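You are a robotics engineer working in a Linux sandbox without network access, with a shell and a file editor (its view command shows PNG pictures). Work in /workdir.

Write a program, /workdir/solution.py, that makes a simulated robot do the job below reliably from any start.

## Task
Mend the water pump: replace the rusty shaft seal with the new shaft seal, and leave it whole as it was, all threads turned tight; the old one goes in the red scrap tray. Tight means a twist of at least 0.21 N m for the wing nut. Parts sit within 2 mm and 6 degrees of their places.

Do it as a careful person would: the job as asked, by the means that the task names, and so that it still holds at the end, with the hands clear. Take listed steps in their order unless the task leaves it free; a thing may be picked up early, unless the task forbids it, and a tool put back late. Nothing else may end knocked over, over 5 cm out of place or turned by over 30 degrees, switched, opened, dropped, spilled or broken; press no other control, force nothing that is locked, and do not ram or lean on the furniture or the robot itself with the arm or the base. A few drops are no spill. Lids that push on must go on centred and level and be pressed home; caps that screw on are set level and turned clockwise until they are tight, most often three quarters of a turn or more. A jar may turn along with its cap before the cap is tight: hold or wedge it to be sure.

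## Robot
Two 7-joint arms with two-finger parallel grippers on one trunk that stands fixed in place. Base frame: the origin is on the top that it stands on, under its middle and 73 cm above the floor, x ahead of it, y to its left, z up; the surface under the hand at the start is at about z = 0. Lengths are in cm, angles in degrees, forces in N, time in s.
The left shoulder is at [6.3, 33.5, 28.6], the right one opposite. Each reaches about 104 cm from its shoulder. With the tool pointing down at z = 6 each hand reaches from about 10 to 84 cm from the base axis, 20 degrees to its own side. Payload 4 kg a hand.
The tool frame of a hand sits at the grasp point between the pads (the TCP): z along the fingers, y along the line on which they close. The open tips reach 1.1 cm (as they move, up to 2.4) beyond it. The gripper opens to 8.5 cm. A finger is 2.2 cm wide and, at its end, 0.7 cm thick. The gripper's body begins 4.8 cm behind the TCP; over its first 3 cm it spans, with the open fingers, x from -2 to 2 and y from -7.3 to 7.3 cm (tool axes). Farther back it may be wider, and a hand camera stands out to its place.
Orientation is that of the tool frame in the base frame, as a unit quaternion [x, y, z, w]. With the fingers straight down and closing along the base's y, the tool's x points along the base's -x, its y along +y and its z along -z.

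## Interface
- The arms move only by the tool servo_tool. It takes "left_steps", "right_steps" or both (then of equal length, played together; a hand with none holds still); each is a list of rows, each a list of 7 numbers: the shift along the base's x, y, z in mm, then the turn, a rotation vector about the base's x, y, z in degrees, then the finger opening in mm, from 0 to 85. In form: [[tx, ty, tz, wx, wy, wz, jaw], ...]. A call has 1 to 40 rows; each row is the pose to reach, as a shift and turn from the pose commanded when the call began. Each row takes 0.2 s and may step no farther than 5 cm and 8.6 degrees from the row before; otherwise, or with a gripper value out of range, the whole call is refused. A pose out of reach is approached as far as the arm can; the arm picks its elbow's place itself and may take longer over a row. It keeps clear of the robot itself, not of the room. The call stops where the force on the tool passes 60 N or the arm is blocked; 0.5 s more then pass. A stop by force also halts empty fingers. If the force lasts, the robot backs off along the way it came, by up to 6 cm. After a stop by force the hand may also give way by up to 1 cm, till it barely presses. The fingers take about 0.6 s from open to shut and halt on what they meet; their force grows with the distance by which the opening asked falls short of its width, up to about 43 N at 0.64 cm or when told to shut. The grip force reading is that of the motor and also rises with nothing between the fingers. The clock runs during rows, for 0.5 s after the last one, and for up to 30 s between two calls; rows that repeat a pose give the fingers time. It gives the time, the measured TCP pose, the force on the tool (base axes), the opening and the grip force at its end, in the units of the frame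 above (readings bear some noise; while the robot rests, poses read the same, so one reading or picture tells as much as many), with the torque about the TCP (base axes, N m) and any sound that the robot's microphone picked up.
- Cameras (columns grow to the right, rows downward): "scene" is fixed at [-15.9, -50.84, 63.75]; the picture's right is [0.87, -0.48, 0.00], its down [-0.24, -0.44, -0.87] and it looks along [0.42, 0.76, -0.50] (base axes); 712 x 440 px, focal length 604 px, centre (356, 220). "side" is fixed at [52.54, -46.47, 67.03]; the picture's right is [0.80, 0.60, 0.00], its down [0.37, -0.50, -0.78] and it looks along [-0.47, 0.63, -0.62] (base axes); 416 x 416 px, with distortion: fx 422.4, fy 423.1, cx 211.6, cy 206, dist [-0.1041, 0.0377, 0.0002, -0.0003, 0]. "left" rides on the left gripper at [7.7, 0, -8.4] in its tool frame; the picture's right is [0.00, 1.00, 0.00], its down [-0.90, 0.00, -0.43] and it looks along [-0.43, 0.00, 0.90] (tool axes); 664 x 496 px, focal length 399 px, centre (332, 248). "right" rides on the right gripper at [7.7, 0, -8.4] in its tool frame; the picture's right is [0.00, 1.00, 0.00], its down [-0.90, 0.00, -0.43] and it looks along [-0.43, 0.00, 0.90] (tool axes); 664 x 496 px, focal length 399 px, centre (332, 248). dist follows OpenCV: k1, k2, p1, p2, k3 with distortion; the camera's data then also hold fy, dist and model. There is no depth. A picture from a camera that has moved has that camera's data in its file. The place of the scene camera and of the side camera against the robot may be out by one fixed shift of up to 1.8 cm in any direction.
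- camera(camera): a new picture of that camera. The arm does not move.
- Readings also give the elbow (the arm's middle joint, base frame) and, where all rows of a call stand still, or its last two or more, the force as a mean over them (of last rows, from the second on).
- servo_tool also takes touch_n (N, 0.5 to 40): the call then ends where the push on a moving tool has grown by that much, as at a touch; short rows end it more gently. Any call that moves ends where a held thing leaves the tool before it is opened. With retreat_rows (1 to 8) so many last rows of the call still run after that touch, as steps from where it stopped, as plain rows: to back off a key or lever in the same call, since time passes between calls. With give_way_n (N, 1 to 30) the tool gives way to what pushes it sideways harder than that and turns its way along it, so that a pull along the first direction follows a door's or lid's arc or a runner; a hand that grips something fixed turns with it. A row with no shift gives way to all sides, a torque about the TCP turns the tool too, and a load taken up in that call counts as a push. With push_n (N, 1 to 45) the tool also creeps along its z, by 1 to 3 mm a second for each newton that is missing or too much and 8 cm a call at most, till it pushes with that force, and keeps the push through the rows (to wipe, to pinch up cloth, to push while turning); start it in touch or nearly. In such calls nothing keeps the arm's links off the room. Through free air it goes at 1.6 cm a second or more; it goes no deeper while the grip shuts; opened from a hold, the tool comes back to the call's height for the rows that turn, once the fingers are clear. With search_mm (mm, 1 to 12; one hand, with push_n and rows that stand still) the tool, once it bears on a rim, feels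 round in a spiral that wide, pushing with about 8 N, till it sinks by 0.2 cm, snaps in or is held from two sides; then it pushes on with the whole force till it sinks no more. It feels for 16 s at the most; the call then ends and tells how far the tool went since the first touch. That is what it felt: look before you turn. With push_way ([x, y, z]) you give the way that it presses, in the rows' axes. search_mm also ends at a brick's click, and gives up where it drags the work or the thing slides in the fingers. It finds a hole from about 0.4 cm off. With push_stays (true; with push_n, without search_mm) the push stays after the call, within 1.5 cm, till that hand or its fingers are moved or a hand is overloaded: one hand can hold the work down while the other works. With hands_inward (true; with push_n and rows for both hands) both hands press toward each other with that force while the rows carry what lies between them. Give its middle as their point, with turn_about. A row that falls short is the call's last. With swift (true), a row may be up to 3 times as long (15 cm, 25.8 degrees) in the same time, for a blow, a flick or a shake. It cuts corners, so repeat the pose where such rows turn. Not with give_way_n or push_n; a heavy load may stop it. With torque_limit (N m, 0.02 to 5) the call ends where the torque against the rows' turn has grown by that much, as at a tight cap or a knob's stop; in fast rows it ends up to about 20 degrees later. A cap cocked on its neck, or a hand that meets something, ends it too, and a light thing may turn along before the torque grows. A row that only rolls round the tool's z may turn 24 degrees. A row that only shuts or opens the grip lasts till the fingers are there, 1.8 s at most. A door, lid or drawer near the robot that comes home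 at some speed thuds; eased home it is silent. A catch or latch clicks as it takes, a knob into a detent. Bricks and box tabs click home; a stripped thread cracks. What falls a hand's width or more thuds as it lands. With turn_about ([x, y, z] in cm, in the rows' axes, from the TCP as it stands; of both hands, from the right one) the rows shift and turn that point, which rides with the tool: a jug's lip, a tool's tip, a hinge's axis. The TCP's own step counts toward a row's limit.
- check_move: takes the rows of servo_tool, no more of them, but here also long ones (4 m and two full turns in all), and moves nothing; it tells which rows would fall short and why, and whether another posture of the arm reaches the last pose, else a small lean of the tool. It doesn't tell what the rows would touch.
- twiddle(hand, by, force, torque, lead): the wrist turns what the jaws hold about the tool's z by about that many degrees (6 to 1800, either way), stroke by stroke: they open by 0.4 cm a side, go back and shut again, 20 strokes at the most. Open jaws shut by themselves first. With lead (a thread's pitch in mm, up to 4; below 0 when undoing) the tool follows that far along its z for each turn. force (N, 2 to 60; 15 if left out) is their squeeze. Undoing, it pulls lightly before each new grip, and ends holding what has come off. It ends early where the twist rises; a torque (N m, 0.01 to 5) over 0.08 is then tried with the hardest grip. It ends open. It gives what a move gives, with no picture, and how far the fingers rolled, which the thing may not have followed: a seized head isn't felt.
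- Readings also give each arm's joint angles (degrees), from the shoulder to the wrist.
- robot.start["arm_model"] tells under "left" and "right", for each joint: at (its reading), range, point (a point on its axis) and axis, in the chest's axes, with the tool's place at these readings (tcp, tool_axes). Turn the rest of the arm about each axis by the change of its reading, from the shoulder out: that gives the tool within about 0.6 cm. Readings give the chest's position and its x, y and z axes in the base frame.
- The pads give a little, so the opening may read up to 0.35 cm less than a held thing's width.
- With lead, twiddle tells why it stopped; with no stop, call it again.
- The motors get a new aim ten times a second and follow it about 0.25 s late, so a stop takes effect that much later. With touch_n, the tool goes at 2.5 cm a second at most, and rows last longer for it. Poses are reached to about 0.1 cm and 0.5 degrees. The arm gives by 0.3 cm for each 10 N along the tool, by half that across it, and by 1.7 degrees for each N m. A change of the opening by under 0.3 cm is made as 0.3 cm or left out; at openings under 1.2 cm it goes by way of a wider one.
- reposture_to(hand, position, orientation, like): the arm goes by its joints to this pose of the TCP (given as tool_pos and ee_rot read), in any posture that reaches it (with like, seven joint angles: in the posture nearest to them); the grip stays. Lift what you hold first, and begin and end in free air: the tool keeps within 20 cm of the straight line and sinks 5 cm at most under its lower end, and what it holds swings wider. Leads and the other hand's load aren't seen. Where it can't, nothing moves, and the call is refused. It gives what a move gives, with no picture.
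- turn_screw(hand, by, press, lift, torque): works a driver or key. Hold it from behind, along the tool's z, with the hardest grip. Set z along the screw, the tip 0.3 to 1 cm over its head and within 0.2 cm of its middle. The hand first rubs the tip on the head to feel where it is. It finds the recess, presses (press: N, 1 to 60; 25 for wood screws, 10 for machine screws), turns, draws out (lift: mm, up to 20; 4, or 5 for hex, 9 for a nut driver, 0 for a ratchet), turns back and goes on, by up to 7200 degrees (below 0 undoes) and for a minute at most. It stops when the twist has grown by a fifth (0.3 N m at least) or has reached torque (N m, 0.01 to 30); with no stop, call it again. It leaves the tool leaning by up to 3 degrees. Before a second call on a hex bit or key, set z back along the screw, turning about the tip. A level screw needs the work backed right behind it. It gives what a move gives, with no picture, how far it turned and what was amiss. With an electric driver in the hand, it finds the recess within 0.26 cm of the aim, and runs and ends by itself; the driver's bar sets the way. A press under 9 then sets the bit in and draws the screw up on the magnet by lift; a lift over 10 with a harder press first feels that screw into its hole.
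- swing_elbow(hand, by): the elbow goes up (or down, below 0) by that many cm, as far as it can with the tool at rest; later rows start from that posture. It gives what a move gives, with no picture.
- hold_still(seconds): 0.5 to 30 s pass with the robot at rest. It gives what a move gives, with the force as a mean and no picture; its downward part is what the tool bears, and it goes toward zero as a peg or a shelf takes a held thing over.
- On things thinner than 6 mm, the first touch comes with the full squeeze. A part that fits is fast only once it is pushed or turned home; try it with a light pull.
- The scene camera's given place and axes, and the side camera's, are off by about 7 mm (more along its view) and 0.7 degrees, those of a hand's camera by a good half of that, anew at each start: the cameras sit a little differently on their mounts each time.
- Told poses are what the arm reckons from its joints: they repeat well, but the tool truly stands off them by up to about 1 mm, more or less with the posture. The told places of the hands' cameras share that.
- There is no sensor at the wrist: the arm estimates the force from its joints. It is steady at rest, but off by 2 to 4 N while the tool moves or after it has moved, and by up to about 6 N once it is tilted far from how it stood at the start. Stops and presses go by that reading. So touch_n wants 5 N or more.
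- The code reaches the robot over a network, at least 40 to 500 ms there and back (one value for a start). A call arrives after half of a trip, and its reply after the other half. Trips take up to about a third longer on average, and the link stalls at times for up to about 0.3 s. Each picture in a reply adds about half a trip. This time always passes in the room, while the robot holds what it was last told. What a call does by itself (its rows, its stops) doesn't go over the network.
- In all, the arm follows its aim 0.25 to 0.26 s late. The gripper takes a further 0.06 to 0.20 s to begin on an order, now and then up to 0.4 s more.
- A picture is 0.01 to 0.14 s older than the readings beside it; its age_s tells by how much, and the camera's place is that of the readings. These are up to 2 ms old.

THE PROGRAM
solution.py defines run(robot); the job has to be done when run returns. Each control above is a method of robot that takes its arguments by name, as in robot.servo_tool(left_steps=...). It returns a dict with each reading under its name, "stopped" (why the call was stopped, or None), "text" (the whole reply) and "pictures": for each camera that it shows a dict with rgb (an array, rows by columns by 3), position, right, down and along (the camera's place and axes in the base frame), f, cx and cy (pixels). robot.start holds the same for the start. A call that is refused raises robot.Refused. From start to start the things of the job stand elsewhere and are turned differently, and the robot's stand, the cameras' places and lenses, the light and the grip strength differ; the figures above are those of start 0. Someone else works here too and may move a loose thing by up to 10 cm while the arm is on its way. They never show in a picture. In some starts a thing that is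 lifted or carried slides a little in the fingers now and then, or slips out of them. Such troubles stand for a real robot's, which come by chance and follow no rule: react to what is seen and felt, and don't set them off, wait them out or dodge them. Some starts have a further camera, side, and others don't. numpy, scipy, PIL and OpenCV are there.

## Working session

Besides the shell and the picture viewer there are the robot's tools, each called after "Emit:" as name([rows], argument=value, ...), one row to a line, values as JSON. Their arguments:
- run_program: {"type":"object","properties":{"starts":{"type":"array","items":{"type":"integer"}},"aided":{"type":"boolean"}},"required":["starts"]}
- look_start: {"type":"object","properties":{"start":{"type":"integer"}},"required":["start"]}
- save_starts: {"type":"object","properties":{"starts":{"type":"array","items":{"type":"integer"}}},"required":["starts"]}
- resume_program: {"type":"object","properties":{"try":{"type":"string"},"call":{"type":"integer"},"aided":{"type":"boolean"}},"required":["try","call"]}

Start 0 reads:
t: 0.0
left_tool_pos: [35.37, 12.84, 43.84]
left_ee_rot: [0.0, 1.0, 0.0, 0.0]
left_contact_force: [0.0, 0.0, 0.0]
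left_torque: [0.0, 0.0, 0.0]
left_width: 8.51
left_grasp_force: 0.1
left_joint angles: [30.0, 6.3, -5.0, 75.8, 0.6, 97.9, 145.1]
left_elbow: [10.18, 31.21, 70.39]
right_tool_pos: [33.22, -17.69, 42.55]
right_ee_rot: [0.0, 1.0, 0.0, 0.0]
right_contact_force: [0.0, 0.0, 0.0]
right_torque: [0.0, 0.0, 0.0]
right_width: 8.51
right_grasp_force: 0.1
right_joint angles: [28.4, -0.1, -0.7, 84.9, 0.0, 95.2, 150.9]
right_elbow: [6.2, -33.49, 70.71]
chest position: [-0.01, -0.0, 28.59]
chest axes: [[1.0, 0.0, 0.0], [0.0, 1.0, 0.0], [0.0, 0.0, 1.0]]
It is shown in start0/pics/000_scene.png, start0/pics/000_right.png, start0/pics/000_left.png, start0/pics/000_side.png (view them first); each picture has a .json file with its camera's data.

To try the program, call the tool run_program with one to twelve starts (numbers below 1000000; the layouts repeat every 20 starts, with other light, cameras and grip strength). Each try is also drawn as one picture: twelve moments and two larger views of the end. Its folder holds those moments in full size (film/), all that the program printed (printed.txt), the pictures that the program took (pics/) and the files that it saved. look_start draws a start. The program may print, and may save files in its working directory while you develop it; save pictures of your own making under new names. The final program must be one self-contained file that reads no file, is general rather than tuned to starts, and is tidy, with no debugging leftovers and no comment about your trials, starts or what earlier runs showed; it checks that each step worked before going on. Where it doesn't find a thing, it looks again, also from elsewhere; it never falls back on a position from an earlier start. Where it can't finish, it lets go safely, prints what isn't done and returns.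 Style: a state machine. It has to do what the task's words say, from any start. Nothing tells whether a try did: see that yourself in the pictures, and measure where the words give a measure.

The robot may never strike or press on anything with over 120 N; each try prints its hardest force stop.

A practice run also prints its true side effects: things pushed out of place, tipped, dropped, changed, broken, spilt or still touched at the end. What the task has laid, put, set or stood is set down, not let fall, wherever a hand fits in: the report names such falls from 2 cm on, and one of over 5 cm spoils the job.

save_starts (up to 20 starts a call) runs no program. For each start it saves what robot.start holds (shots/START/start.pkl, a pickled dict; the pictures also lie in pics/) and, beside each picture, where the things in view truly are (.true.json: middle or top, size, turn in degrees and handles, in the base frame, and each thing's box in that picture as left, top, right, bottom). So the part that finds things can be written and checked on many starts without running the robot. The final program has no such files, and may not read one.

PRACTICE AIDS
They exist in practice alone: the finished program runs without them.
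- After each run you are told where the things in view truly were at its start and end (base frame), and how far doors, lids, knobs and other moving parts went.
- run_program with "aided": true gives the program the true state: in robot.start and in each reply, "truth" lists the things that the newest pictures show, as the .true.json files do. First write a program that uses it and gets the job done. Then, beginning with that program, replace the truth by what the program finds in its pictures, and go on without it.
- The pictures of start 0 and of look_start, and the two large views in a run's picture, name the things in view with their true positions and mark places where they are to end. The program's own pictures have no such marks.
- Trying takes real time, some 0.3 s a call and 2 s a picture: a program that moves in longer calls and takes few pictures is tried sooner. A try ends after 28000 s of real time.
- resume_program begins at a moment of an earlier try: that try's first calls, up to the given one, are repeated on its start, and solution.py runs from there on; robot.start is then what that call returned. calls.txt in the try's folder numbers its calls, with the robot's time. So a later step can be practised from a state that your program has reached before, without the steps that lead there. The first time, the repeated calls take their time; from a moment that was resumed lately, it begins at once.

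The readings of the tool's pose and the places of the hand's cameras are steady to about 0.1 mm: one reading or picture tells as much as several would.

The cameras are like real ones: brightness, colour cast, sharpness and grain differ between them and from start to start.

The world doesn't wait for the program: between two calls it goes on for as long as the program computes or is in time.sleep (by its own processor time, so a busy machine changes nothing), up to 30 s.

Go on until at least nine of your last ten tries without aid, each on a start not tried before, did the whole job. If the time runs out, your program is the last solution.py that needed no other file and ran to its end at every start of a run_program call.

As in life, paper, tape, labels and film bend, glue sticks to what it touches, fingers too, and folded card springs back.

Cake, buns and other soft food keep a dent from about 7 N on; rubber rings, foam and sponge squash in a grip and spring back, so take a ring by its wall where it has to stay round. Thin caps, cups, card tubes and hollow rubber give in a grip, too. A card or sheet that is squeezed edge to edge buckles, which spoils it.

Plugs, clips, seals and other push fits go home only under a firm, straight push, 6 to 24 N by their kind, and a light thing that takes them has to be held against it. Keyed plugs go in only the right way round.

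```bash
cd /workdir && ls -laR . | head -60 && cat start0/pics/*.json && nproc && python3 -V
```

```text
.:
total 16
drwxr-xr-x  4 agent agent 4096 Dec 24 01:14 .
drwxr-xr-x 22 root  root  4096 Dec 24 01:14 ..
drwxr-xr-x  2 agent agent 4096 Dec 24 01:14 pics
drwxr-xr-x  3 agent agent 4096 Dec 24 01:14 start0

./pics:
total 8
drwxr-xr-x 2 agent agent 4096 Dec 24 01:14 .
drwxr-xr-x 4 agent agent 4096 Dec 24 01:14 ..

./start0:
total 12
drwxr-xr-x 3 agent agent 4096 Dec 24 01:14 .
drwxr-xr-x 4 agent agent 4096 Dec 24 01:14 ..
drwxr-xr-x 2 agent agent 4096 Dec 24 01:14 pics

./start0/pics:
total 1724
drwxr-xr-x 2 agent agent   4096 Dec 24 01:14 .
drwxr-xr-x 3 agent agent   4096 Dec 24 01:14 ..
-rw-r--r-- 1 agent agent    190 Jan  1  1970 000_left.json
-rw-r--r-- 1 agent agent 499813 Jan  1  1970 000_left.png
-rw-r--r-- 1 agent agent    193 Jan  1  1970 000_right.json
-rw-r--r-- 1 agent agent 460547 Jan  1  1970 000_right.png
-rw-r--r-- 1 agent agent    194 Jan  1  1970 000_scene.json
-rw-r--r-- 1 agent agent 502528 Jan  1  1970 000_scene.png
-rw-r--r-- 1 agent agent    273 Jan  1  1970 000_side.json
-rw-r--r-- 1 agent agent 267045 Jan  1  1970 000_side.png
{"position": [27.66, 12.88, 52.26], "right": [-0.0003, 1.0, 0.0008], "down": [0.9029, -0.0, 0.4299], "along": [0.4299, 0.0009, -0.9029], "f": 398.8, "cx": 332.0, "cy": 248.0, "age_s": 0.049}{"position": [25.49, -17.82, 50.97], "right": [-0.0001, 1.0, 0.002], "down": [0.9031, -0.0008, 0.4294], "along": [0.4294, 0.0018, -0.9031], "f": 398.8, "cx": 332.0, "cy": 248.0, "age_s": 0.044}{"position": [-15.9, -50.84, 63.75], "right": [0.8745, -0.485, 0.0], "down": [-0.2417, -0.4357, -0.867], "along": [0.4205, 0.7582, -0.4983], "f": 604.4, "cx": 356.0, "cy": 220.0, "age_s": 0.051}{"position": [52.54, -46.47, 67.03], "right": [0.8027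, 0.5964, 0.0], "down": [0.371, -0.4994, -0.7829], "along": [-0.4669, 0.6284, -0.6221], "f": 422.4, "cx": 211.6, "cy": 206.0, "fy": 423.1, "dist": [-0.1041, 0.0377, 0.0002, -0.0003, 0], "model": "radial", "age_s": 0.109}2
Python 3.13.15
```

View /workdir/start0/pics/000_scene.png

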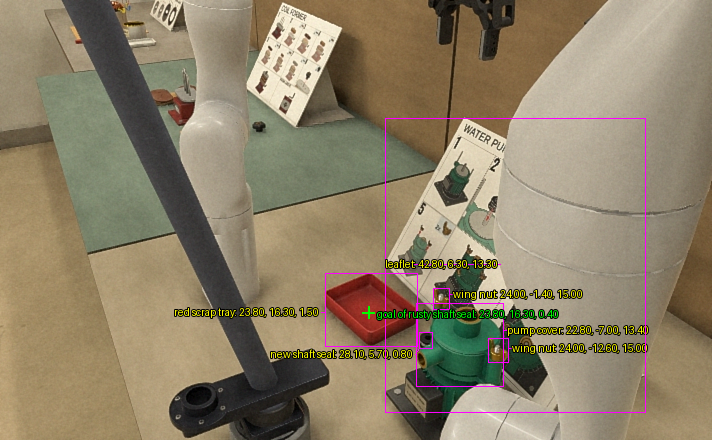

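View /workdir/start0/pics/000_right.png

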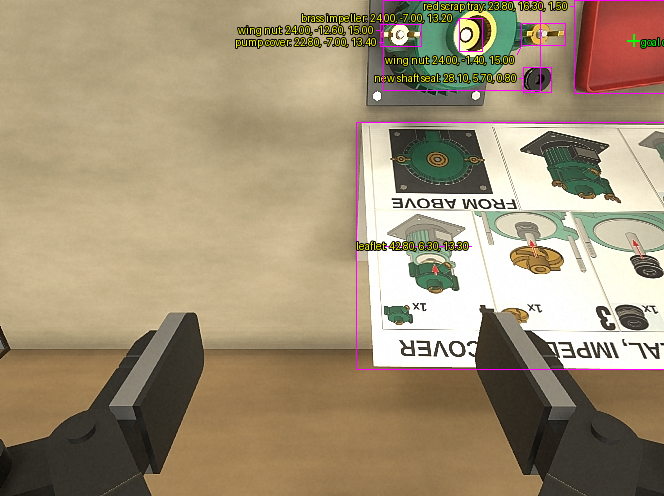

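View /workdir/start0/pics/000_left.png

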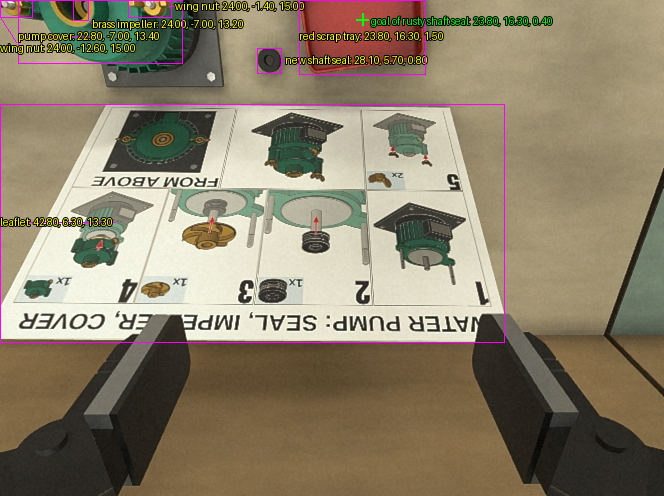

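View /workdir/start0/pics/000_side.png

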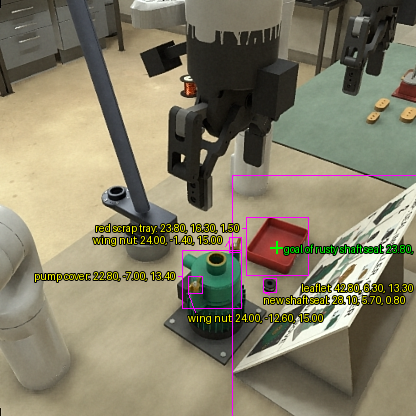

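Emit:
save_starts(starts=[0,1,2,3,4,5,6,7,8,9,10,11,12,13,14,15,16,17,18,19])

```text
shots/0: start.pkl, pics/000_scene.true.json, pics/000_right.true.json, pics/000_left.true.json, pics/000_side.true.json
shots/1: start.pkl, pics/000_scene.true.json, pics/000_right.true.json, pics/000_left.true.json, pics/000_side.true.json
shots/2: start.pkl, pics/000_scene.true.json, pics/000_right.true.json, pics/000_left.true.json, pics/000_side.true.json
shots/3: start.pkl, pics/000_scene.true.json, pics/000_right.true.json, pics/000_left.true.json, pics/000_side.true.json
shots/4: start.pkl, pics/000_scene.true.json, pics/000_right.true.json, pics/000_left.true.json, pics/000_side.true.json
shots/5: start.pkl, pics/000_scene.true.json, pics/000_right.true.json, pics/000_left.true.json, pics/000_side.true.json
shots/6: start.pkl, pics/000_scene.true.json, pics/000_right.true.json, pics/000_left.true.json, pics/000_side.true.json
shots/7: start.pkl, pics/000_scene.true.json, pics/000_right.true.json, pics/000_left.true.json, pics/000_side.true.json
shots/8: start.pkl, pics/000_scene.true.json, pics/000_right.true.json, pics/000_left.true.json, pics/000_side.true.json
shots/9: start.pkl, pics/000_scene.true.json, pics/000_right.true.json, pics/000_left.true.json, pics/000_side.true.json
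shots/10: start.pkl, pics/000_scene.true.json, pics/000_right.true.json, pics/000_left.true.json, pics/000_side.true.json
shots/11: start.pkl, pics/000_scene.true.json, pics/000_right.true.json, pics/000_left.true.json, pics/000_side.true.json
shots/12: start.pkl, pics/000_scene.true.json, pics/000_right.true.json, pics/000_left.true.json, pics/000_side.true.json
shots/13: start.pkl, pics/000_scene.true.json, pics/000_right.true.json, pics/000_left.true.json, pics/000_side.true.json
shots/14: start.pkl, pics/000_scene.true.json, pics/000_right.true.json, pics/000_left.true.json, pics/000_side.true.json
shots/15: start.pkl, pics/000_scene.true.json, pics/000_right.true.json, pics/000_left.true.json, pics/000_side.true.json
shots/16: start.pkl, pics/000_scene.true.json, pics/000_right.true.json, pics/000_left.true.json, pics/000_side.true.json
shots/17: start.pkl, pics/000_scene.true.json, pics/000_right.true.json, pics/000_left.true.json, pics/000_side.true.json
shots/18: start.pkl, pics/000_scene.true.json, pics/000_right.true.json, pics/000_left.true.json, pics/000_side.true.json
shots/19: start.pkl, pics/000_scene.true.json, pics/000_right.true.json, pics/000_left.true.json, pics/000_side.true.json
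```

```bash
cd /workdir && ls shots/0 shots/0/pics; cat shots/0/pics/000_right.true.json; echo; python3 -c "
import pickle
d=pickle.load(open('shots/0/start.pkl','rb'))
for k,v in d.items():
    if k=='pictures':
        for c,p in v.items(): print(c,{a:(b if a!='rgb' else b.shape) for a,b in p.items()})
    else: print(k,':',v)
"; pip list 2>/dev/null
```

```text
shots/0:
pics
start.pkl

shots/0/pics:
000_left.json
000_left.png
000_left.true.json
000_right.json
000_right.png
000_right.true.json
000_scene.json
000_scene.png
000_scene.true.json
000_side.json
000_side.png
000_side.true.json
{"time_s": 0.0, "things": [{"name": "new shaft seal", "centre": [28.1, 5.7, 0.8], "size": [2.6, 2.6, 1.5], "yaw": -69.0, "tilt": 0, "foot_top_z": [0.0, 1.5], "box": [523, 67, 551, 92]}, {"name": "brass impeller", "centre": [24.0, -7.0, 13.2], "size": [5.8, 5.8, 1.9], "yaw": -90.0, "tilt": 0, "foot_top_z": [12.2, 14.1], "box": [459, 18, 482, 51]}, {"name": "pump cover", "centre": [22.8, -7.0, 13.4], "size": [12.9, 10.8, 6.0], "yaw": -90.0, "tilt": 0, "foot_top_z": [10.4, 16.4], "box": [383, 0, 540, 90]}, {"name": "wing nut", "centre": [24.0, -1.4, 15.0], "size": [3.2, 1.5, 1.9], "yaw": -90.0, "tilt": 0, "foot_top_z": [14.1, 16.0], "box": [521, 23, 565, 45]}, {"name": "wing nut", "centre": [24.0, -12.6, 15.0], "size": [3.2, 1.5, 1.9], "yaw": -90.0, "tilt": 0, "foot_top_z": [14.1, 16.0], "box": [380, 24, 421, 46]}, {"name": "red scrap tray", "top": [23.8, 16.3, 0.4], "size": [12.0, 9.0], "yaw": 98.0}, {"name": "leaflet", "centre": [42.8, 6.3, 13.3], "size": [42.0, 19.3, 26.5], "yaw": -91.0, "tilt": 0, "foot_top_z": [0.0, 26.5], "box": [356, 122, 664, 369]}, {"name": "red scrap tray", "centre": [23.8, 16.3, 1.5], "size": [13.0, 10.0, 3.0], "yaw": 98.0, "tilt": 0, "foot_top_z": [0.0, 3.0],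 "box": [574, 0, 664, 93]}]}
stopped : None
text : t: 0.0
left_tool_pos: [35.37, 12.84, 43.84]
left_ee_rot: [0.0, 1.0, 0.0, 0.0]
left_contact_force: [0.0, 0.0, 0.0]
left_torque: [0.0, 0.0, 0.0]
left_width: 8.51
left_grasp_force: 0.1
left_joint angles: [30.0, 6.3, -5.0, 75.8, 0.6, 97.9, 145.1]
left_elbow: [10.18, 31.21, 70.39]
right_tool_pos: [33.22, -17.69, 42.55]
right_ee_rot: [0.0, 1.0, 0.0, 0.0]
right_contact_force: [0.0, 0.0, 0.0]
right_torque: [0.0, 0.0, 0.0]
right_width: 8.51
right_grasp_force: 0.1
right_joint angles: [28.4, -0.1, -0.7, 84.9, 0.0, 95.2, 150.9]
right_elbow: [6.2, -33.49, 70.71]
chest position: [-0.01, -0.0, 28.59]
chest axes: [[1.0, 0.0, 0.0], [0.0, 1.0, 0.0], [0.0, 0.0, 1.0]]
t : 0.0
left_tool_pos : [35.37, 12.84, 43.84]
left_ee_rot : [0.0, 1.0, 0.0, 0.0]
left_contact_force : [0.0, 0.0, 0.0]
left_torque : [0.0, 0.0, 0.0]
left_width : 8.51
left_grasp_force : 0.1
left_joint angles : [30.0, 6.3, -5.0, 75.8, 0.6, 97.9, 145.1]
left_elbow : [10.18, 31.21, 70.39]
right_tool_pos : [33.22, -17.69, 42.55]
right_ee_rot : [0.0, 1.0, 0.0, 0.0]
right_contact_force : [0.0, 0.0, 0.0]
right_torque : [0.0, 0.0, 0.0]
right_width : 8.51
right_grasp_force : 0.1
right_joint angles : [28.4, -0.1, -0.7, 84.9, 0.0, 95.2, 150.9]
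right_elbow : [6.2, -33.49, 70.71]
chest position : [-0.01, -0.0, 28.59]
chest axes : [[1.0, 0.0, 0.0], [0.0, 1.0, 0.0], [0.0, 0.0, 1.0]]
scene {'position': array([-15.9 , -50.84,  63.75]), 'right': array([ 0.8745, -0.485 ,  0.    ]), 'down': array([-0.2417, -0.4357, -0.867 ]), 'along': array([ 0.4205,  0.7582, -0.4983]), 'f': 604.4, 'cx': 356.0, 'cy': 220.0, 'age_s': 0.051, 'rgb': (440, 712, 3)}
right {'position': array([ 25.49, -17.82,  50.97]), 'right': array([-1.e-04,  1.e+00,  2.e-03]), 'down': array([ 9.031e-01, -8.000e-04,  4.294e-01]), 'along': array([ 0.4294,  0.0018, -0.9031]), 'f': 398.8, 'cx': 332.0, 'cy': 248.0, 'age_s': 0.044, 'rgb': (496, 664, 3)}
left {'position': array([27.66, 12.88, 52.26]), 'right': array([-3.e-04,  1.e+00,  8.e-04]), 'down': array([ 0.9029, -0.    ,  0.4299]), 'along': array([ 4.299e-01,  9.000e-04, -9.029e-01]), 'f': 398.8, 'cx': 332.0, 'cy': 248.0, 'age_s': 0.049, 'rgb': (496, 664, 3)}
side {'position': array([ 52.54, -46.47,  67.03]), 'right': array([0.8027, 0.5964, 0.    ]), 'down': array([ 0.371 , -0.4994, -0.7829]), 'along': array([-0.4669,  0.6284, -0.6221]), 'f': 422.4, 'cx': 211.6, 'cy': 206.0, 'fy': 423.1, 'dist': array([-0.1041,  0.0377,  0.0002, -0.0003,  0.    ]), 'model': 'radial', 'age_s': 0.109, 'rgb': (416, 416, 3)}
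arm_model : {'left': {'at': [30.02, 6.29, -4.98, 75.76, 0.56, 97.95, 145.11], 'range': [[-175.0, 175.0], [-126.0, 126.0], [-175.0, 175.0], [2.0, 145.0], [-175.0, 175.0], [-117.0, 117.0], [-175.0, 175.0]], 'point': [[6.0, 33.0, -12.83], [6.27, 33.47, 0.0], [8.58, 32.87, 20.92], [10.21, 31.19, 41.83], [26.78, 18.86, 44.73], [35.37, 12.85, 46.2], [35.37, 12.83, 29.45]], 'axis': [[0.0, 0.0, -1.0], [0.5003, 0.8659, 0.0], [0.0948, -0.0548, 0.994], [0.5731, 0.8194, -0.0095], [0.8123, -0.5665, 0.1387], [0.572, 0.8202, 0.0001], [0.0005, -0.0002, -1.0]], 'slides': [False, False, False, False, False, False, False], 'tcp': [35.38, 12.82, 15.25], 'tool_axes': [[-1.0, 0.0, -0.0005], [0.0, 1.0, -0.0002], [0.0005, -0.0002, -1.0]]}, 'right': {'at': [28.4, -0.1, -0.68, 84.9, -0.03, 95.19, 150.9], 'range': [[-175.0, 175.0], [-126.0, 126.0], [-175.0, 175.0], [2.0, 145.0], [-175.0, 175.0], [-117.0, 117.0], [-175.0, 175.0]], 'point': [[6.0, -33.0, -12.83], [6.26, -33.47, 0.0], [6.53, -34.05, 21.04], [6.19, -33.51, 42.08], [24.02, -22.86, 43.97], [33.23, -17.72, 44.93], [33.22, -17.7, 28.18]], 'axis': [[0.0, 0.0, 1.0], [-0.4756, 0.8797, 0.0], [0.0015, 0.0008, -1.0], [-0.486, 0.8739, 0.0], [-0.8704, -0.484, -0.0906], [-0.4861, 0.8739, 0.0005], [0.0001, -0.0006, 1.0]], 'slides': [False, False, False, False, False, False, False], 'tcp': [33.22, -17.69, 13.98], 'tool_axes': [[-1.0, 0.0002, 0.0001], [0.0002, 1.0, 0.0006], [-0.0001, 0.0006, -1.0]]}}
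```

```bash
cd /workdir && python3 -c "
import json,glob,pickle
for s in range(20):
    d=pickle.load(open(f'shots/{s}/start.pkl','rb'))
    print('---',s,list(d['pictures']),d['left_tool_pos'],d['right_tool_pos'],d['chest position'], d['arm_model']['left'].keys() if s==0 else '')
    seen={}
    for f in glob.glob(f'shots/{s}/pics/*.true.json'):
        j=json.load(open(f))
        if isinstance(j,dict): j=j.get('things',j)
        for t in j:
            t=dict(t); 
            for k in list(t):
                if 'box' in k: t.pop(k)
            seen[json.dumps(t)]=1
    for k in sorted(seen): print(k)
"
```

```text
--- 0 ['scene', 'right', 'left', 'side'] [35.37, 12.84, 43.84] [33.22, -17.69, 42.55] [-0.01, -0.0, 28.59] dict_keys(['at', 'range', 'point', 'axis', 'slides', 'tcp', 'tool_axes'])
{"name": "brass impeller", "centre": [24.0, -7.0, 13.2], "size": [5.8, 5.8, 1.9], "yaw": -90.0, "tilt": 0, "foot_top_z": [12.2, 14.1]}
{"name": "leaflet", "centre": [42.8, 6.3, 13.3], "size": [42.0, 19.3, 26.5], "yaw": -91.0, "tilt": 0, "foot_top_z": [0.0, 26.5]}
{"name": "new shaft seal", "centre": [28.1, 5.7, 0.8], "size": [2.6, 2.6, 1.5], "yaw": -69.0, "tilt": 0, "foot_top_z": [0.0, 1.5]}
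{"name": "pump cover", "centre": [22.8, -7.0, 13.4], "size": [12.9, 10.8, 6.0], "yaw": -90.0, "tilt": 0, "foot_top_z": [10.4, 16.4]}
{"name": "red scrap tray", "centre": [23.8, 16.3, 1.5], "size": [13.0, 10.0, 3.0], "yaw": 98.0, "tilt": 0, "foot_top_z": [0.0, 3.0]}
{"name": "red scrap tray", "top": [23.8, 16.3, 0.4], "size": [12.0, 9.0], "yaw": 98.0}
{"name": "wing nut", "centre": [24.0, -1.4, 15.0], "size": [3.2, 1.5, 1.9], "yaw": -90.0, "tilt": 0, "foot_top_z": [14.1, 16.0]}
{"name": "wing nut", "centre": [24.0, -12.6, 15.0], "size": [3.2, 1.5, 1.9], "yaw": -90.0, "tilt": 0, "foot_top_z": [14.1, 16.0]}
--- 1 ['scene', 'right', 'left', 'side'] [36.63, 8.64, 42.39] [34.78, -14.39, 44.79] [-0.01, 0.01, 28.58] 
{"name": "brass impeller", "centre": [24.0, -7.0, 13.2], "size": [5.8, 5.8, 1.9], "yaw": -90.0, "tilt": 0, "foot_top_z": [12.2, 14.1]}
{"name": "leaflet", "centre": [51.2, -13.9, 13.3], "size": [42.0, 19.3, 26.5], "yaw": -84.0, "tilt": 0, "foot_top_z": [0.0, 26.5]}
{"name": "new shaft seal", "centre": [31.9, 9.5, 0.8], "size": [2.6, 2.6, 1.5], "yaw": 110.0, "tilt": 0, "foot_top_z": [0.0, 1.5]}
{"name": "pump cover", "centre": [22.8, -7.0, 13.4], "size": [12.9, 10.8, 6.0], "yaw": -90.0, "tilt": 0, "foot_top_z": [10.4, 16.4]}
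{"name": "red scrap tray", "top": [14.5, 11.7, 0.4], "size": [12.0, 9.0], "yaw": -68.0}
{"name": "wing nut", "centre": [24.0, -1.4, 15.0], "size": [3.2, 1.5, 1.9], "yaw": -90.0, "tilt": 0, "foot_top_z": [14.1, 16.0]}
{"name": "wing nut", "centre": [24.0, -12.6, 15.0], "size": [3.2, 1.5, 1.9], "yaw": -90.0, "tilt": 0, "foot_top_z": [14.1, 16.0]}
--- 2 ['scene', 'right', 'left', 'side'] [44.66, 10.91, 31.92] [39.1, -24.29, 38.12] [-0.0, 0.0, 28.59] 
{"name": "brass impeller", "centre": [29.0, -12.0, 13.2], "size": [5.8, 5.8, 1.9], "yaw": -90.0, "tilt": 0, "foot_top_z": [12.2, 14.1]}
{"name": "leaflet", "centre": [54.3, -14.1, 13.3], "size": [42.0, 19.3, 26.5], "yaw": -88.0, "tilt": 0, "foot_top_z": [0.0, 26.5]}
{"name": "new shaft seal", "centre": [12.9, -2.7, 0.8], "size": [2.6, 2.6, 1.5], "yaw": 51.0, "tilt": 0, "foot_top_z": [0.0, 1.5]}
{"name": "pump cover", "centre": [27.8, -12.0, 13.4], "size": [12.9, 10.8, 6.0], "yaw": -90.0, "tilt": 0, "foot_top_z": [10.4, 16.4]}
{"name": "red scrap tray", "centre": [32.6, 18.6, 1.5], "size": [13.0, 10.0, 3.0], "yaw": -82.0, "tilt": 0, "foot_top_z": [0.0, 3.0]}
{"name": "red scrap tray", "top": [32.6, 18.6, 0.4], "size": [12.0, 9.0], "yaw": -82.0}
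{"name": "wing nut", "centre": [29.0, -17.6, 15.0], "size": [3.2, 1.5, 1.9], "yaw": -90.0, "tilt": 0, "foot_top_z": [14.1, 16.0]}
{"name": "wing nut", "centre": [29.0, -6.4, 15.0], "size": [3.2, 1.5, 1.9], "yaw": -90.0, "tilt": 0, "foot_top_z": [14.1, 16.0]}
--- 3 ['scene', 'right', 'left', 'side'] [36.26, 10.11, 44.47] [41.56, -19.74, 35.5] [-0.0, -0.01, 28.58] 
{"name": "brass impeller", "centre": [29.0, -2.0, 13.2], "size": [5.8, 5.8, 1.9], "yaw": -90.0, "tilt": 0, "foot_top_z": [12.2, 14.1]}
{"name": "leaflet", "centre": [56.3, -1.5, 13.3], "size": [42.0, 19.3, 26.5], "yaw": -78.0, "tilt": 0, "foot_top_z": [0.0, 26.5]}
{"name": "new shaft seal", "centre": [23.5, -17.7, 0.8], "size": [2.6, 2.6, 1.5], "yaw": 120.0, "tilt": 0, "foot_top_z": [0.0, 1.5]}
{"name": "pump cover", "centre": [27.8, -2.0, 13.4], "size": [12.9, 10.8, 6.0], "yaw": -90.0, "tilt": 0, "foot_top_z": [10.4, 16.4]}
{"name": "red scrap tray", "top": [23.9, 20.6, 0.4], "size": [12.0, 9.0], "yaw": -81.0}
{"name": "wing nut", "centre": [29.0, -7.6, 15.0], "size": [3.2, 1.5, 1.9], "yaw": -90.0, "tilt": 0, "foot_top_z": [14.1, 16.0]}
{"name": "wing nut", "centre": [29.0, 3.6, 15.0], "size": [3.2, 1.5, 1.9], "yaw": -90.0, "tilt": 0, "foot_top_z": [14.1, 16.0]}
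--- 4 ['scene', 'right', 'left', 'side'] [35.51, 12.42, 43.66] [30.55, -21.97, 43.36] [-0.0, 0.01, 28.59] 
{"name": "brass impeller", "centre": [24.0, -7.0, 13.2], "size": [5.8, 5.8, 1.9], "yaw": -90.0, "tilt": 0, "foot_top_z": [12.2, 14.1]}
{"name": "leaflet", "centre": [49.4, -10.0, 13.3], "size": [42.0, 19.3, 26.5], "yaw": -83.0, "tilt": 0, "foot_top_z": [0.0, 26.5]}
{"name": "new shaft seal", "centre": [30.5, 4.0, 0.8], "size": [2.6, 2.6, 1.5], "yaw": 51.0, "tilt": 0, "foot_top_z": [0.0, 1.5]}
{"name": "pump cover", "centre": [22.8, -7.0, 13.4], "size": [12.9, 10.8, 6.0], "yaw": -90.0, "tilt": 0, "foot_top_z": [10.4, 16.4]}
{"name": "red scrap tray", "top": [15.0, 10.2, 0.4], "size": [12.0, 9.0], "yaw": -150.0}
{"name": "wing nut", "centre": [24.0, -1.4, 15.0], "size": [3.2, 1.5, 1.9], "yaw": -90.0, "tilt": 0, "foot_top_z": [14.1, 16.0]}
{"name": "wing nut", "centre": [24.0, -12.6, 15.0], "size": [3.2, 1.5, 1.9], "yaw": -90.0, "tilt": 0, "foot_top_z": [14.1, 16.0]}
--- 5 ['scene', 'right', 'left', 'side'] [37.49, 2.84, 44.94] [45.4, -29.9, 34.43] [-0.01, -0.0, 28.58] 
{"name": "leaflet", "centre": [49.3, -1.2, 13.3], "size": [42.0, 19.3, 26.5], "yaw": -81.0, "tilt": 0, "foot_top_z": [0.0, 26.5]}
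{"name": "new shaft seal", "centre": [29.1, -1.1, 0.8], "size": [2.6, 2.6, 1.5], "yaw": 105.0, "tilt": 0, "foot_top_z": [0.0, 1.5]}
{"name": "pump cover", "centre": [22.8, -12.0, 13.4], "size": [12.9, 10.8, 6.0], "yaw": -90.0, "tilt": 0, "foot_top_z": [10.4, 16.4]}
{"name": "red scrap tray", "top": [18.0, 16.9, 0.4], "size": [12.0, 9.0], "yaw": -92.0}
{"name": "wing nut", "centre": [24.0, -17.6, 15.0], "size": [3.2, 1.5, 1.9], "yaw": -90.0, "tilt": 0, "foot_top_z": [14.1, 16.0]}
{"name": "wing nut", "centre": [24.0, -6.4, 15.0], "size": [3.2, 1.5, 1.9], "yaw": -90.0, "tilt": 0, "foot_top_z": [14.1, 16.0]}
--- 6 ['scene', 'right', 'left', 'side'] [46.01, -0.46, 39.65] [40.12, -48.76, 38.02] [-0.01, 0.01, 28.58] 
{"name": "leaflet", "centre": [42.1, -19.8, 13.3], "size": [42.0, 19.3, 26.5], "yaw": -72.0, "tilt": 0, "foot_top_z": [0.0, 26.5]}
{"name": "new shaft seal", "centre": [14.9, -25.6, 0.8], "size": [2.6, 2.6, 1.5], "yaw": 119.0, "tilt": 0, "foot_top_z": [0.0, 1.5]}
{"name": "pump cover", "centre": [17.8, -17.0, 13.4], "size": [12.9, 10.8, 6.0], "yaw": -90.0, "tilt": 0, "foot_top_z": [10.4, 16.4]}
{"name": "red scrap tray", "top": [16.7, 3.0, 0.4], "size": [12.0, 9.0], "yaw": 17.0}
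{"name": "wing nut", "centre": [19.0, -11.4, 15.0], "size": [3.2, 1.5, 1.9], "yaw": -90.0, "tilt": 0, "foot_top_z": [14.1, 16.0]}
{"name": "wing nut", "centre": [19.0, -22.6, 15.0], "size": [3.2, 1.5, 1.9], "yaw": -90.0, "tilt": 0, "foot_top_z": [14.1, 16.0]}
--- 7 ['scene', 'right', 'left', 'side'] [37.59, -1.8, 44.7] [34.47, -41.95, 44.04] [0.01, 0.01, 28.58] 
{"name": "leaflet", "centre": [45.6, -19.4, 13.3], "size": [42.0, 19.3, 26.5], "yaw": -78.0, "tilt": 0, "foot_top_z": [0.0, 26.5]}
{"name": "new shaft seal", "centre": [4.0, -16.1, 0.8], "size": [2.6, 2.6, 1.5], "yaw": 170.0, "tilt": 0, "foot_top_z": [0.0, 1.5]}
{"name": "pump cover", "centre": [17.8, -17.0, 13.4], "size": [12.9, 10.8, 6.0], "yaw": -90.0, "tilt": 0, "foot_top_z": [10.4, 16.4]}
{"name": "red scrap tray", "top": [14.3, 13.0, 0.4], "size": [12.0, 9.0], "yaw": -112.0}
{"name": "wing nut", "centre": [19.0, -11.4, 15.0], "size": [3.2, 1.5, 1.9], "yaw": -90.0, "tilt": 0, "foot_top_z": [14.1, 16.0]}
{"name": "wing nut", "centre": [19.0, -22.6, 15.0], "size": [3.2, 1.5, 1.9], "yaw": -90.0, "tilt": 0, "foot_top_z": [14.1, 16.0]}
--- 8 ['scene', 'right', 'left', 'side'] [35.75, 11.6, 39.35] [47.9, -25.71, 34.88] [0.02, 0.01, 28.59] 
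{"name": "brass impeller", "centre": [24.0, -7.0, 13.2], "size": [5.8, 5.8, 1.9], "yaw": -90.0, "tilt": 0, "foot_top_z": [12.2, 14.1]}
{"name": "leaflet", "centre": [44.9, 5.1, 13.3], "size": [42.0, 19.3, 26.5], "yaw": -84.0, "tilt": 0, "foot_top_z": [0.0, 26.5]}
{"name": "new shaft seal", "centre": [27.0, 6.3, 0.8], "size": [2.6, 2.6, 1.5], "yaw": -72.0, "tilt": 0, "foot_top_z": [0.0, 1.5]}
{"name": "pump cover", "centre": [22.8, -7.0, 13.4], "size": [12.9, 10.8, 6.0], "yaw": -90.0, "tilt": 0, "foot_top_z": [10.4, 16.4]}
{"name": "red scrap tray", "top": [12.5, 16.3, 0.4], "size": [12.0, 9.0], "yaw": 63.0}
{"name": "wing nut", "centre": [24.0, -1.4, 15.0], "size": [3.2, 1.5, 1.9], "yaw": -90.0, "tilt": 0, "foot_top_z": [14.1, 16.0]}
{"name": "wing nut", "centre": [24.0, -12.6, 15.0], "size": [3.2, 1.5, 1.9], "yaw": -90.0, "tilt": 0, "foot_top_z": [14.1, 16.0]}
--- 9 ['scene', 'right', 'left', 'side'] [36.93, 7.08, 40.04] [39.8, -23.13, 36.87] [-0.0, 0.01, 28.59] 
{"name": "brass impeller", "centre": [29.0, -12.0, 13.2], "size": [5.8, 5.8, 1.9], "yaw": -90.0, "tilt": 0, "foot_top_z": [12.2, 14.1]}
{"name": "leaflet", "centre": [53.6, -13.0, 13.3], "size": [42.0, 19.3, 26.5], "yaw": -89.0, "tilt": 0, "foot_top_z": [0.0, 26.5]}
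{"name": "new shaft seal", "centre": [16.0, 10.6, 0.8], "size": [2.6, 2.6, 1.5], "yaw": -54.0, "tilt": 0, "foot_top_z": [0.0, 1.5]}
{"name": "pump cover", "centre": [27.8, -12.0, 13.4], "size": [12.9, 10.8, 6.0], "yaw": -90.0, "tilt": 0, "foot_top_z": [10.4, 16.4]}
{"name": "red scrap tray", "centre": [33.5, 8.7, 1.5], "size": [13.0, 10.0, 3.0], "yaw": -54.0, "tilt": 0, "foot_top_z": [0.0, 3.0]}
{"name": "red scrap tray", "top": [33.5, 8.7, 0.4], "size": [12.0, 9.0], "yaw": -54.0}
{"name": "wing nut", "centre": [29.0, -17.6, 15.0], "size": [3.2, 1.5, 1.9], "yaw": -90.0, "tilt": 0, "foot_top_z": [14.1, 16.0]}
{"name": "wing nut", "centre": [29.0, -6.4, 15.0], "size": [3.2, 1.5, 1.9], "yaw": -90.0, "tilt": 0, "foot_top_z": [14.1, 16.0]}
--- 10 ['scene', 'right', 'left', 'side'] [43.86, 13.91, 35.38] [32.06, -19.62, 42.24] [0.01, 0.01, 28.58] 
{"name": "brass impeller", "centre": [29.0, -7.0, 13.2], "size": [5.8, 5.8, 1.9], "yaw": -90.0, "tilt": 0, "foot_top_z": [12.2, 14.1]}
{"name": "leaflet", "centre": [51.9, 7.0, 13.3], "size": [42.0, 19.3, 26.5], "yaw": -85.0, "tilt": 0, "foot_top_z": [0.0, 26.5]}
{"name": "new shaft seal", "centre": [33.6, 7.5, 0.8], "size": [2.6, 2.6, 1.5], "yaw": 98.0, "tilt": 0, "foot_top_z": [0.0, 1.5]}
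{"name": "pump cover", "centre": [27.8, -7.0, 13.4], "size": [12.9, 10.8, 6.0], "yaw": -90.0, "tilt": 0, "foot_top_z": [10.4, 16.4]}
{"name": "red scrap tray", "top": [14.0, 12.6, 0.4], "size": [12.0, 9.0], "yaw": 93.0}
{"name": "wing nut", "centre": [29.0, -1.4, 15.0], "size": [3.2, 1.5, 1.9], "yaw": -90.0, "tilt": 0, "foot_top_z": [14.1, 16.0]}
{"name": "wing nut", "centre": [29.0, -12.6, 15.0], "size": [3.2, 1.5, 1.9], "yaw": -90.0, "tilt": 0, "foot_top_z": [14.1, 16.0]}
--- 11 ['scene', 'right', 'left', 'side'] [37.61, -1.01, 44.91] [45.07, -43.56, 35.51] [-0.0, 0.02, 28.58] 
{"name": "brass impeller", "centre": [29.0, -12.0, 13.2], "size": [5.8, 5.8, 1.9], "yaw": -90.0, "tilt": 0, "foot_top_z": [12.2, 14.1]}
{"name": "leaflet", "centre": [56.8, -12.8, 13.3], "size": [42.0, 19.3, 26.5], "yaw": -100.0, "tilt": 0, "foot_top_z": [0.0, 26.5]}
{"name": "new shaft seal", "centre": [27.2, -27.0, 0.8], "size": [2.6, 2.6, 1.5], "yaw": 45.0, "tilt": 0, "foot_top_z": [0.0, 1.5]}
{"name": "pump cover", "centre": [27.8, -12.0, 13.4], "size": [12.9, 10.8, 6.0], "yaw": -90.0, "tilt": 0, "foot_top_z": [10.4, 16.4]}
{"name": "red scrap tray", "top": [16.6, 11.6, 0.4], "size": [12.0, 9.0], "yaw": -82.0}
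{"name": "wing nut", "centre": [29.0, -17.6, 15.0], "size": [3.2, 1.5, 1.9], "yaw": -90.0, "tilt": 0, "foot_top_z": [14.1, 16.0]}
{"name": "wing nut", "centre": [29.0, -6.4, 15.0], "size": [3.2, 1.5, 1.9], "yaw": -90.0, "tilt": 0, "foot_top_z": [14.1, 16.0]}
--- 12 ['scene', 'right', 'left', 'side'] [37.28, -5.11, 44.92] [43.48, -45.17, 36.32] [-0.0, -0.0, 28.56] 
{"name": "leaflet", "centre": [51.8, -24.6, 13.3], "size": [42.0, 19.3, 26.5], "yaw": -101.0, "tilt": 0, "foot_top_z": [0.0, 26.5]}
{"name": "new shaft seal", "centre": [33.1, -28.4, 0.8], "size": [2.6, 2.6, 1.5], "yaw": -3.0, "tilt": 0, "foot_top_z": [0.0, 1.5]}
{"name": "pump cover", "centre": [22.8, -17.0, 13.4], "size": [12.9, 10.8, 6.0], "yaw": -90.0, "tilt": 0, "foot_top_z": [10.4, 16.4]}
{"name": "red scrap tray", "top": [23.8, 4.1, 0.4], "size": [12.0, 9.0], "yaw": -169.0}
{"name": "wing nut", "centre": [24.0, -11.4, 15.0], "size": [3.2, 1.5, 1.9], "yaw": -90.0, "tilt": 0, "foot_top_z": [14.1, 16.0]}
{"name": "wing nut", "centre": [24.0, -22.6, 15.0], "size": [3.2, 1.5, 1.9], "yaw": -90.0, "tilt": 0, "foot_top_z": [14.1, 16.0]}
--- 13 ['scene', 'right', 'left', 'side'] [37.19, -5.37, 44.53] [34.88, -41.69, 43.92] [-0.01, -0.02, 28.57] 
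{"name": "leaflet", "centre": [50.7, -20.5, 13.3], "size": [42.0, 19.3, 26.5], "yaw": -76.0, "tilt": 0, "foot_top_z": [0.0, 26.5]}
{"name": "new shaft seal", "centre": [25.2, -25.6, 0.8], "size": [2.6, 2.6, 1.5], "yaw": 52.0, "tilt": 0, "foot_top_z": [0.0, 1.5]}
{"name": "pump cover", "centre": [22.8, -12.0, 13.4], "size": [12.9, 10.8, 6.0], "yaw": -90.0, "tilt": 0, "foot_top_z": [10.4, 16.4]}
{"name": "red scrap tray", "top": [20.8, 6.7, 0.4], "size": [12.0, 9.0], "yaw": 83.0}
{"name": "wing nut", "centre": [24.0, -17.6, 15.0], "size": [3.2, 1.5, 1.9], "yaw": -90.0, "tilt": 0, "foot_top_z": [14.1, 16.0]}
{"name": "wing nut", "centre": [24.0, -6.4, 15.0], "size": [3.2, 1.5, 1.9], "yaw": -90.0, "tilt": 0, "foot_top_z": [14.1, 16.0]}
--- 14 ['scene', 'right', 'left', 'side'] [41.39, 20.04, 35.02] [39.96, -22.68, 37.47] [0.01, 0.01, 28.59] 
{"name": "leaflet", "centre": [46.2, -14.7, 13.3], "size": [42.0, 19.3, 26.5], "yaw": -92.0, "tilt": 0, "foot_top_z": [0.0, 26.5]}
{"name": "new shaft seal", "centre": [31.7, 8.0, 0.8], "size": [2.6, 2.6, 1.5], "yaw": -150.0, "tilt": 0, "foot_top_z": [0.0, 1.5]}
{"name": "pump cover", "centre": [22.8, -7.0, 13.4], "size": [12.9, 10.8, 6.0], "yaw": -90.0, "tilt": 0, "foot_top_z": [10.4, 16.4]}
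{"name": "red scrap tray", "centre": [35.2, 21.8, 1.5], "size": [13.0, 10.0, 3.0], "yaw": -52.0, "tilt": 0, "foot_top_z": [0.0, 3.0]}
{"name": "red scrap tray", "top": [35.2, 21.8, 0.4], "size": [12.0, 9.0], "yaw": -52.0}
{"name": "wing nut", "centre": [24.0, -1.4, 15.0], "size": [3.2, 1.5, 1.9], "yaw": -90.0, "tilt": 0, "foot_top_z": [14.1, 16.0]}
{"name": "wing nut", "centre": [24.0, -12.6, 15.0], "size": [3.2, 1.5, 1.9], "yaw": -90.0, "tilt": 0, "foot_top_z": [14.1, 16.0]}
--- 15 ['scene', 'right', 'left', 'side'] [37.61, -1.04, 44.97] [42.0, -46.56, 35.6] [0.02, -0.02, 28.57] 
{"name": "brass impeller", "centre": [29.0, -17.0, 13.2], "size": [5.8, 5.8, 1.9], "yaw": -90.0, "tilt": 0, "foot_top_z": [12.2, 14.1]}
{"name": "leaflet", "centre": [53.8, -7.4, 13.3], "size": [42.0, 19.3, 26.5], "yaw": -97.0, "tilt": 0, "foot_top_z": [0.0, 26.5]}
{"name": "new shaft seal", "centre": [29.5, -29.5, 0.8], "size": [2.6, 2.6, 1.5], "yaw": -38.0, "tilt": 0, "foot_top_z": [0.0, 1.5]}
{"name": "pump cover", "centre": [27.8, -17.0, 13.4], "size": [12.9, 10.8, 6.0], "yaw": -90.0, "tilt": 0, "foot_top_z": [10.4, 16.4]}
{"name": "red scrap tray", "top": [23.3, 8.6, 0.4], "size": [12.0, 9.0], "yaw": -69.0}
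{"name": "wing nut", "centre": [29.0, -11.4, 15.0], "size": [3.2, 1.5, 1.9], "yaw": -90.0, "tilt": 0, "foot_top_z": [14.1, 16.0]}
{"name": "wing nut", "centre": [29.0, -22.6, 15.0], "size": [3.2, 1.5, 1.9], "yaw": -90.0, "tilt": 0, "foot_top_z": [14.1, 16.0]}
--- 16 ['scene', 'right', 'left', 'side'] [36.81, 7.74, 38.72] [37.14, -27.08, 39.44] [0.0, 0.01, 28.58] 
{"name": "brass impeller", "centre": [29.0, -12.0, 13.2], "size": [5.8, 5.8, 1.9], "yaw": -90.0, "tilt": 0, "foot_top_z": [12.2, 14.1]}
{"name": "leaflet", "centre": [56.9, -18.5, 13.3], "size": [42.0, 19.3, 26.5], "yaw": -96.0, "tilt": 0, "foot_top_z": [0.0, 26.5]}
{"name": "new shaft seal", "centre": [37.9, -6.4, 0.8], "size": [2.6, 2.6, 1.5], "yaw": -130.0, "tilt": 0, "foot_top_z": [0.0, 1.5]}
{"name": "pump cover", "centre": [27.8, -12.0, 13.4], "size": [12.9, 10.8, 6.0], "yaw": -90.0, "tilt": 0, "foot_top_z": [10.4, 16.4]}
{"name": "red scrap tray", "centre": [30.3, 10.4, 1.5], "size": [13.0, 10.0, 3.0], "yaw": -68.0, "tilt": 0, "foot_top_z": [0.0, 3.0]}
{"name": "red scrap tray", "top": [30.3, 10.4, 0.4], "size": [12.0, 9.0], "yaw": -68.0}
{"name": "wing nut", "centre": [29.0, -17.6, 15.0], "size": [3.2, 1.5, 1.9], "yaw": -90.0, "tilt": 0, "foot_top_z": [14.1, 16.0]}
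{"name": "wing nut", "centre": [29.0, -6.4, 15.0], "size": [3.2, 1.5, 1.9], "yaw": -90.0, "tilt": 0, "foot_top_z": [14.1, 16.0]}
--- 17 ['scene', 'right', 'left', 'side'] [45.81, 4.18, 41.38] [27.93, -25.21, 44.79] [-0.0, -0.01, 28.57] 
{"name": "brass impeller", "centre": [29.0, -12.0, 13.2], "size": [5.8, 5.8, 1.9], "yaw": -90.0, "tilt": 0, "foot_top_z": [12.2, 14.1]}
{"name": "leaflet", "centre": [57.4, 0.8, 13.3], "size": [42.0, 19.3, 26.5], "yaw": -90.0, "tilt": 0, "foot_top_z": [0.0, 26.5]}
{"name": "new shaft seal", "centre": [14.3, -14.8, 0.8], "size": [2.6, 2.6, 1.5], "yaw": -79.0, "tilt": 0, "foot_top_z": [0.0, 1.5]}
{"name": "pump cover", "centre": [27.8, -12.0, 13.4], "size": [12.9, 10.8, 6.0], "yaw": -90.0, "tilt": 0, "foot_top_z": [10.4, 16.4]}
{"name": "red scrap tray", "top": [24.7, 9.4, 0.4], "size": [12.0, 9.0], "yaw": 128.0}
{"name": "wing nut", "centre": [29.0, -17.6, 15.0], "size": [3.2, 1.5, 1.9], "yaw": -90.0, "tilt": 0, "foot_top_z": [14.1, 16.0]}
{"name": "wing nut", "centre": [29.0, -6.4, 15.0], "size": [3.2, 1.5, 1.9], "yaw": -90.0, "tilt": 0, "foot_top_z": [14.1, 16.0]}
--- 18 ['scene', 'right', 'left', 'side'] [45.87, -2.75, 41.11] [40.05, -48.24, 37.84] [0.01, 0.01, 28.58] 
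{"name": "leaflet", "centre": [59.0, -9.0, 13.3], "size": [42.0, 19.3, 26.5], "yaw": -94.0, "tilt": 0, "foot_top_z": [0.0, 26.5]}
{"name": "new shaft seal", "centre": [18.2, -6.4, 0.8], "size": [2.6, 2.6, 1.5], "yaw": -144.0, "tilt": 0, "foot_top_z": [0.0, 1.5]}
{"name": "pump cover", "centre": [27.8, -17.0, 13.4], "size": [12.9, 10.8, 6.0], "yaw": -90.0, "tilt": 0, "foot_top_z": [10.4, 16.4]}
{"name": "red scrap tray", "top": [27.0, 7.8, 0.4], "size": [12.0, 9.0], "yaw": -57.0}
{"name": "wing nut", "centre": [29.0, -11.4, 15.0], "size": [3.2, 1.5, 1.9], "yaw": -90.0, "tilt": 0, "foot_top_z": [14.1, 16.0]}
{"name": "wing nut", "centre": [29.0, -22.6, 15.0], "size": [3.2, 1.5, 1.9], "yaw": -90.0, "tilt": 0, "foot_top_z": [14.1, 16.0]}
--- 19 ['scene', 'right', 'left', 'side'] [45.73, -4.88, 38.45] [35.63, -41.02, 43.24] [-0.0, -0.02, 28.56] 
{"name": "leaflet", "centre": [46.1, -5.8, 13.3], "size": [42.0, 19.3, 26.5], "yaw": -96.0, "tilt": 0, "foot_top_z": [0.0, 26.5]}
{"name": "new shaft seal", "centre": [6.0, -16.3, 0.8], "size": [2.6, 2.6, 1.5], "yaw": 164.0, "tilt": 0, "foot_top_z": [0.0, 1.5]}
{"name": "pump cover", "centre": [17.8, -12.0, 13.4], "size": [12.9, 10.8, 6.0], "yaw": -90.0, "tilt": 0, "foot_top_z": [10.4, 16.4]}
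{"name": "red scrap tray", "top": [24.1, 17.9, 0.4], "size": [12.0, 9.0], "yaw": -52.0}
{"name": "wing nut", "centre": [19.0, -17.6, 15.0], "size": [3.2, 1.5, 1.9], "yaw": -90.0, "tilt": 0, "foot_top_z": [14.1, 16.0]}
{"name": "wing nut", "centre": [19.0, -6.4, 15.0], "size": [3.2, 1.5, 1.9], "yaw": -90.0, "tilt": 0, "foot_top_z": [14.1, 16.0]}
```

```bash
cd /workdir && mkdir -p v && cat > mont.py <<'E'
import sys,cv2,numpy as np
def mont(files,out,cols=2,scale=1.0,crop=None):
    ims=[]
    for f in files:
        im=cv2.imread(f) if isinstance(f,str) else f
        if crop: im=im[crop[1]:crop[3],crop[0]:crop[2]]
        im=cv2.resize(im,None,fx=scale,fy=scale,interpolation=cv2.INTER_CUBIC if scale>1 else cv2.INTER_AREA)
        if isinstance(f,str): cv2.putText(im,f[-34:],(3,12),0,0.4,(255,0,255),1)
        ims.append(im)
    h=max(i.shape[0] for i in ims);w=max(i.shape[1] for i in ims)
    rows=(len(ims)+cols-1)//cols
    M=np.zeros((rows*h,cols*w,3),np.uint8)
    for k,i in enumerate(ims): M[k//cols*h:k//cols*h+i.shape[0],k%cols*w:k%cols*w+i.shape[1]]=i
    cv2.imwrite(out,M)
if __name__=='__main__':
    out=sys.argv[1];cols=int(sys.argv[2]);sc=float(sys.argv[3]);a=sys.argv[4:];crop=None
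    if ',' in a[0]: crop=[int(x) for x in a[0].split(',')];a=a[1:]
    mont(a,out,cols,sc,crop)
E
python3 mont.py v/a.png 4 0.6 $(for i in $(seq 0 19); do echo shots/$i/pics/000_scene.png; done)
python3 -c "
import cv2
im=cv2.imread('shots/0/pics/000_left.png')[100:345,0:510][::-1,::-1]
cv2.imwrite('v/b.png',cv2.resize(im,None,fx=3,fy=3,interpolation=cv2.INTER_CUBIC))"; python3 -c "
import cv2,scipy,numpy;print(cv2.__version__,scipy.__version__,numpy.__version__)
import importlib
for m in ['mujoco','torch','matplotlib','sklearn','skimage','numba']:
    print(m,importlib.util.find_spec(m) is not None)"; free -g
```

```text
4.12.0 1.16.1 2.3.5
mujoco True
torch False
matplotlib False
sklearn False
skimage False
numba False
               total        used        free      shared  buff/cache   available
Mem:               3           0           3           0           0           3
Swap:              0           0           0
```

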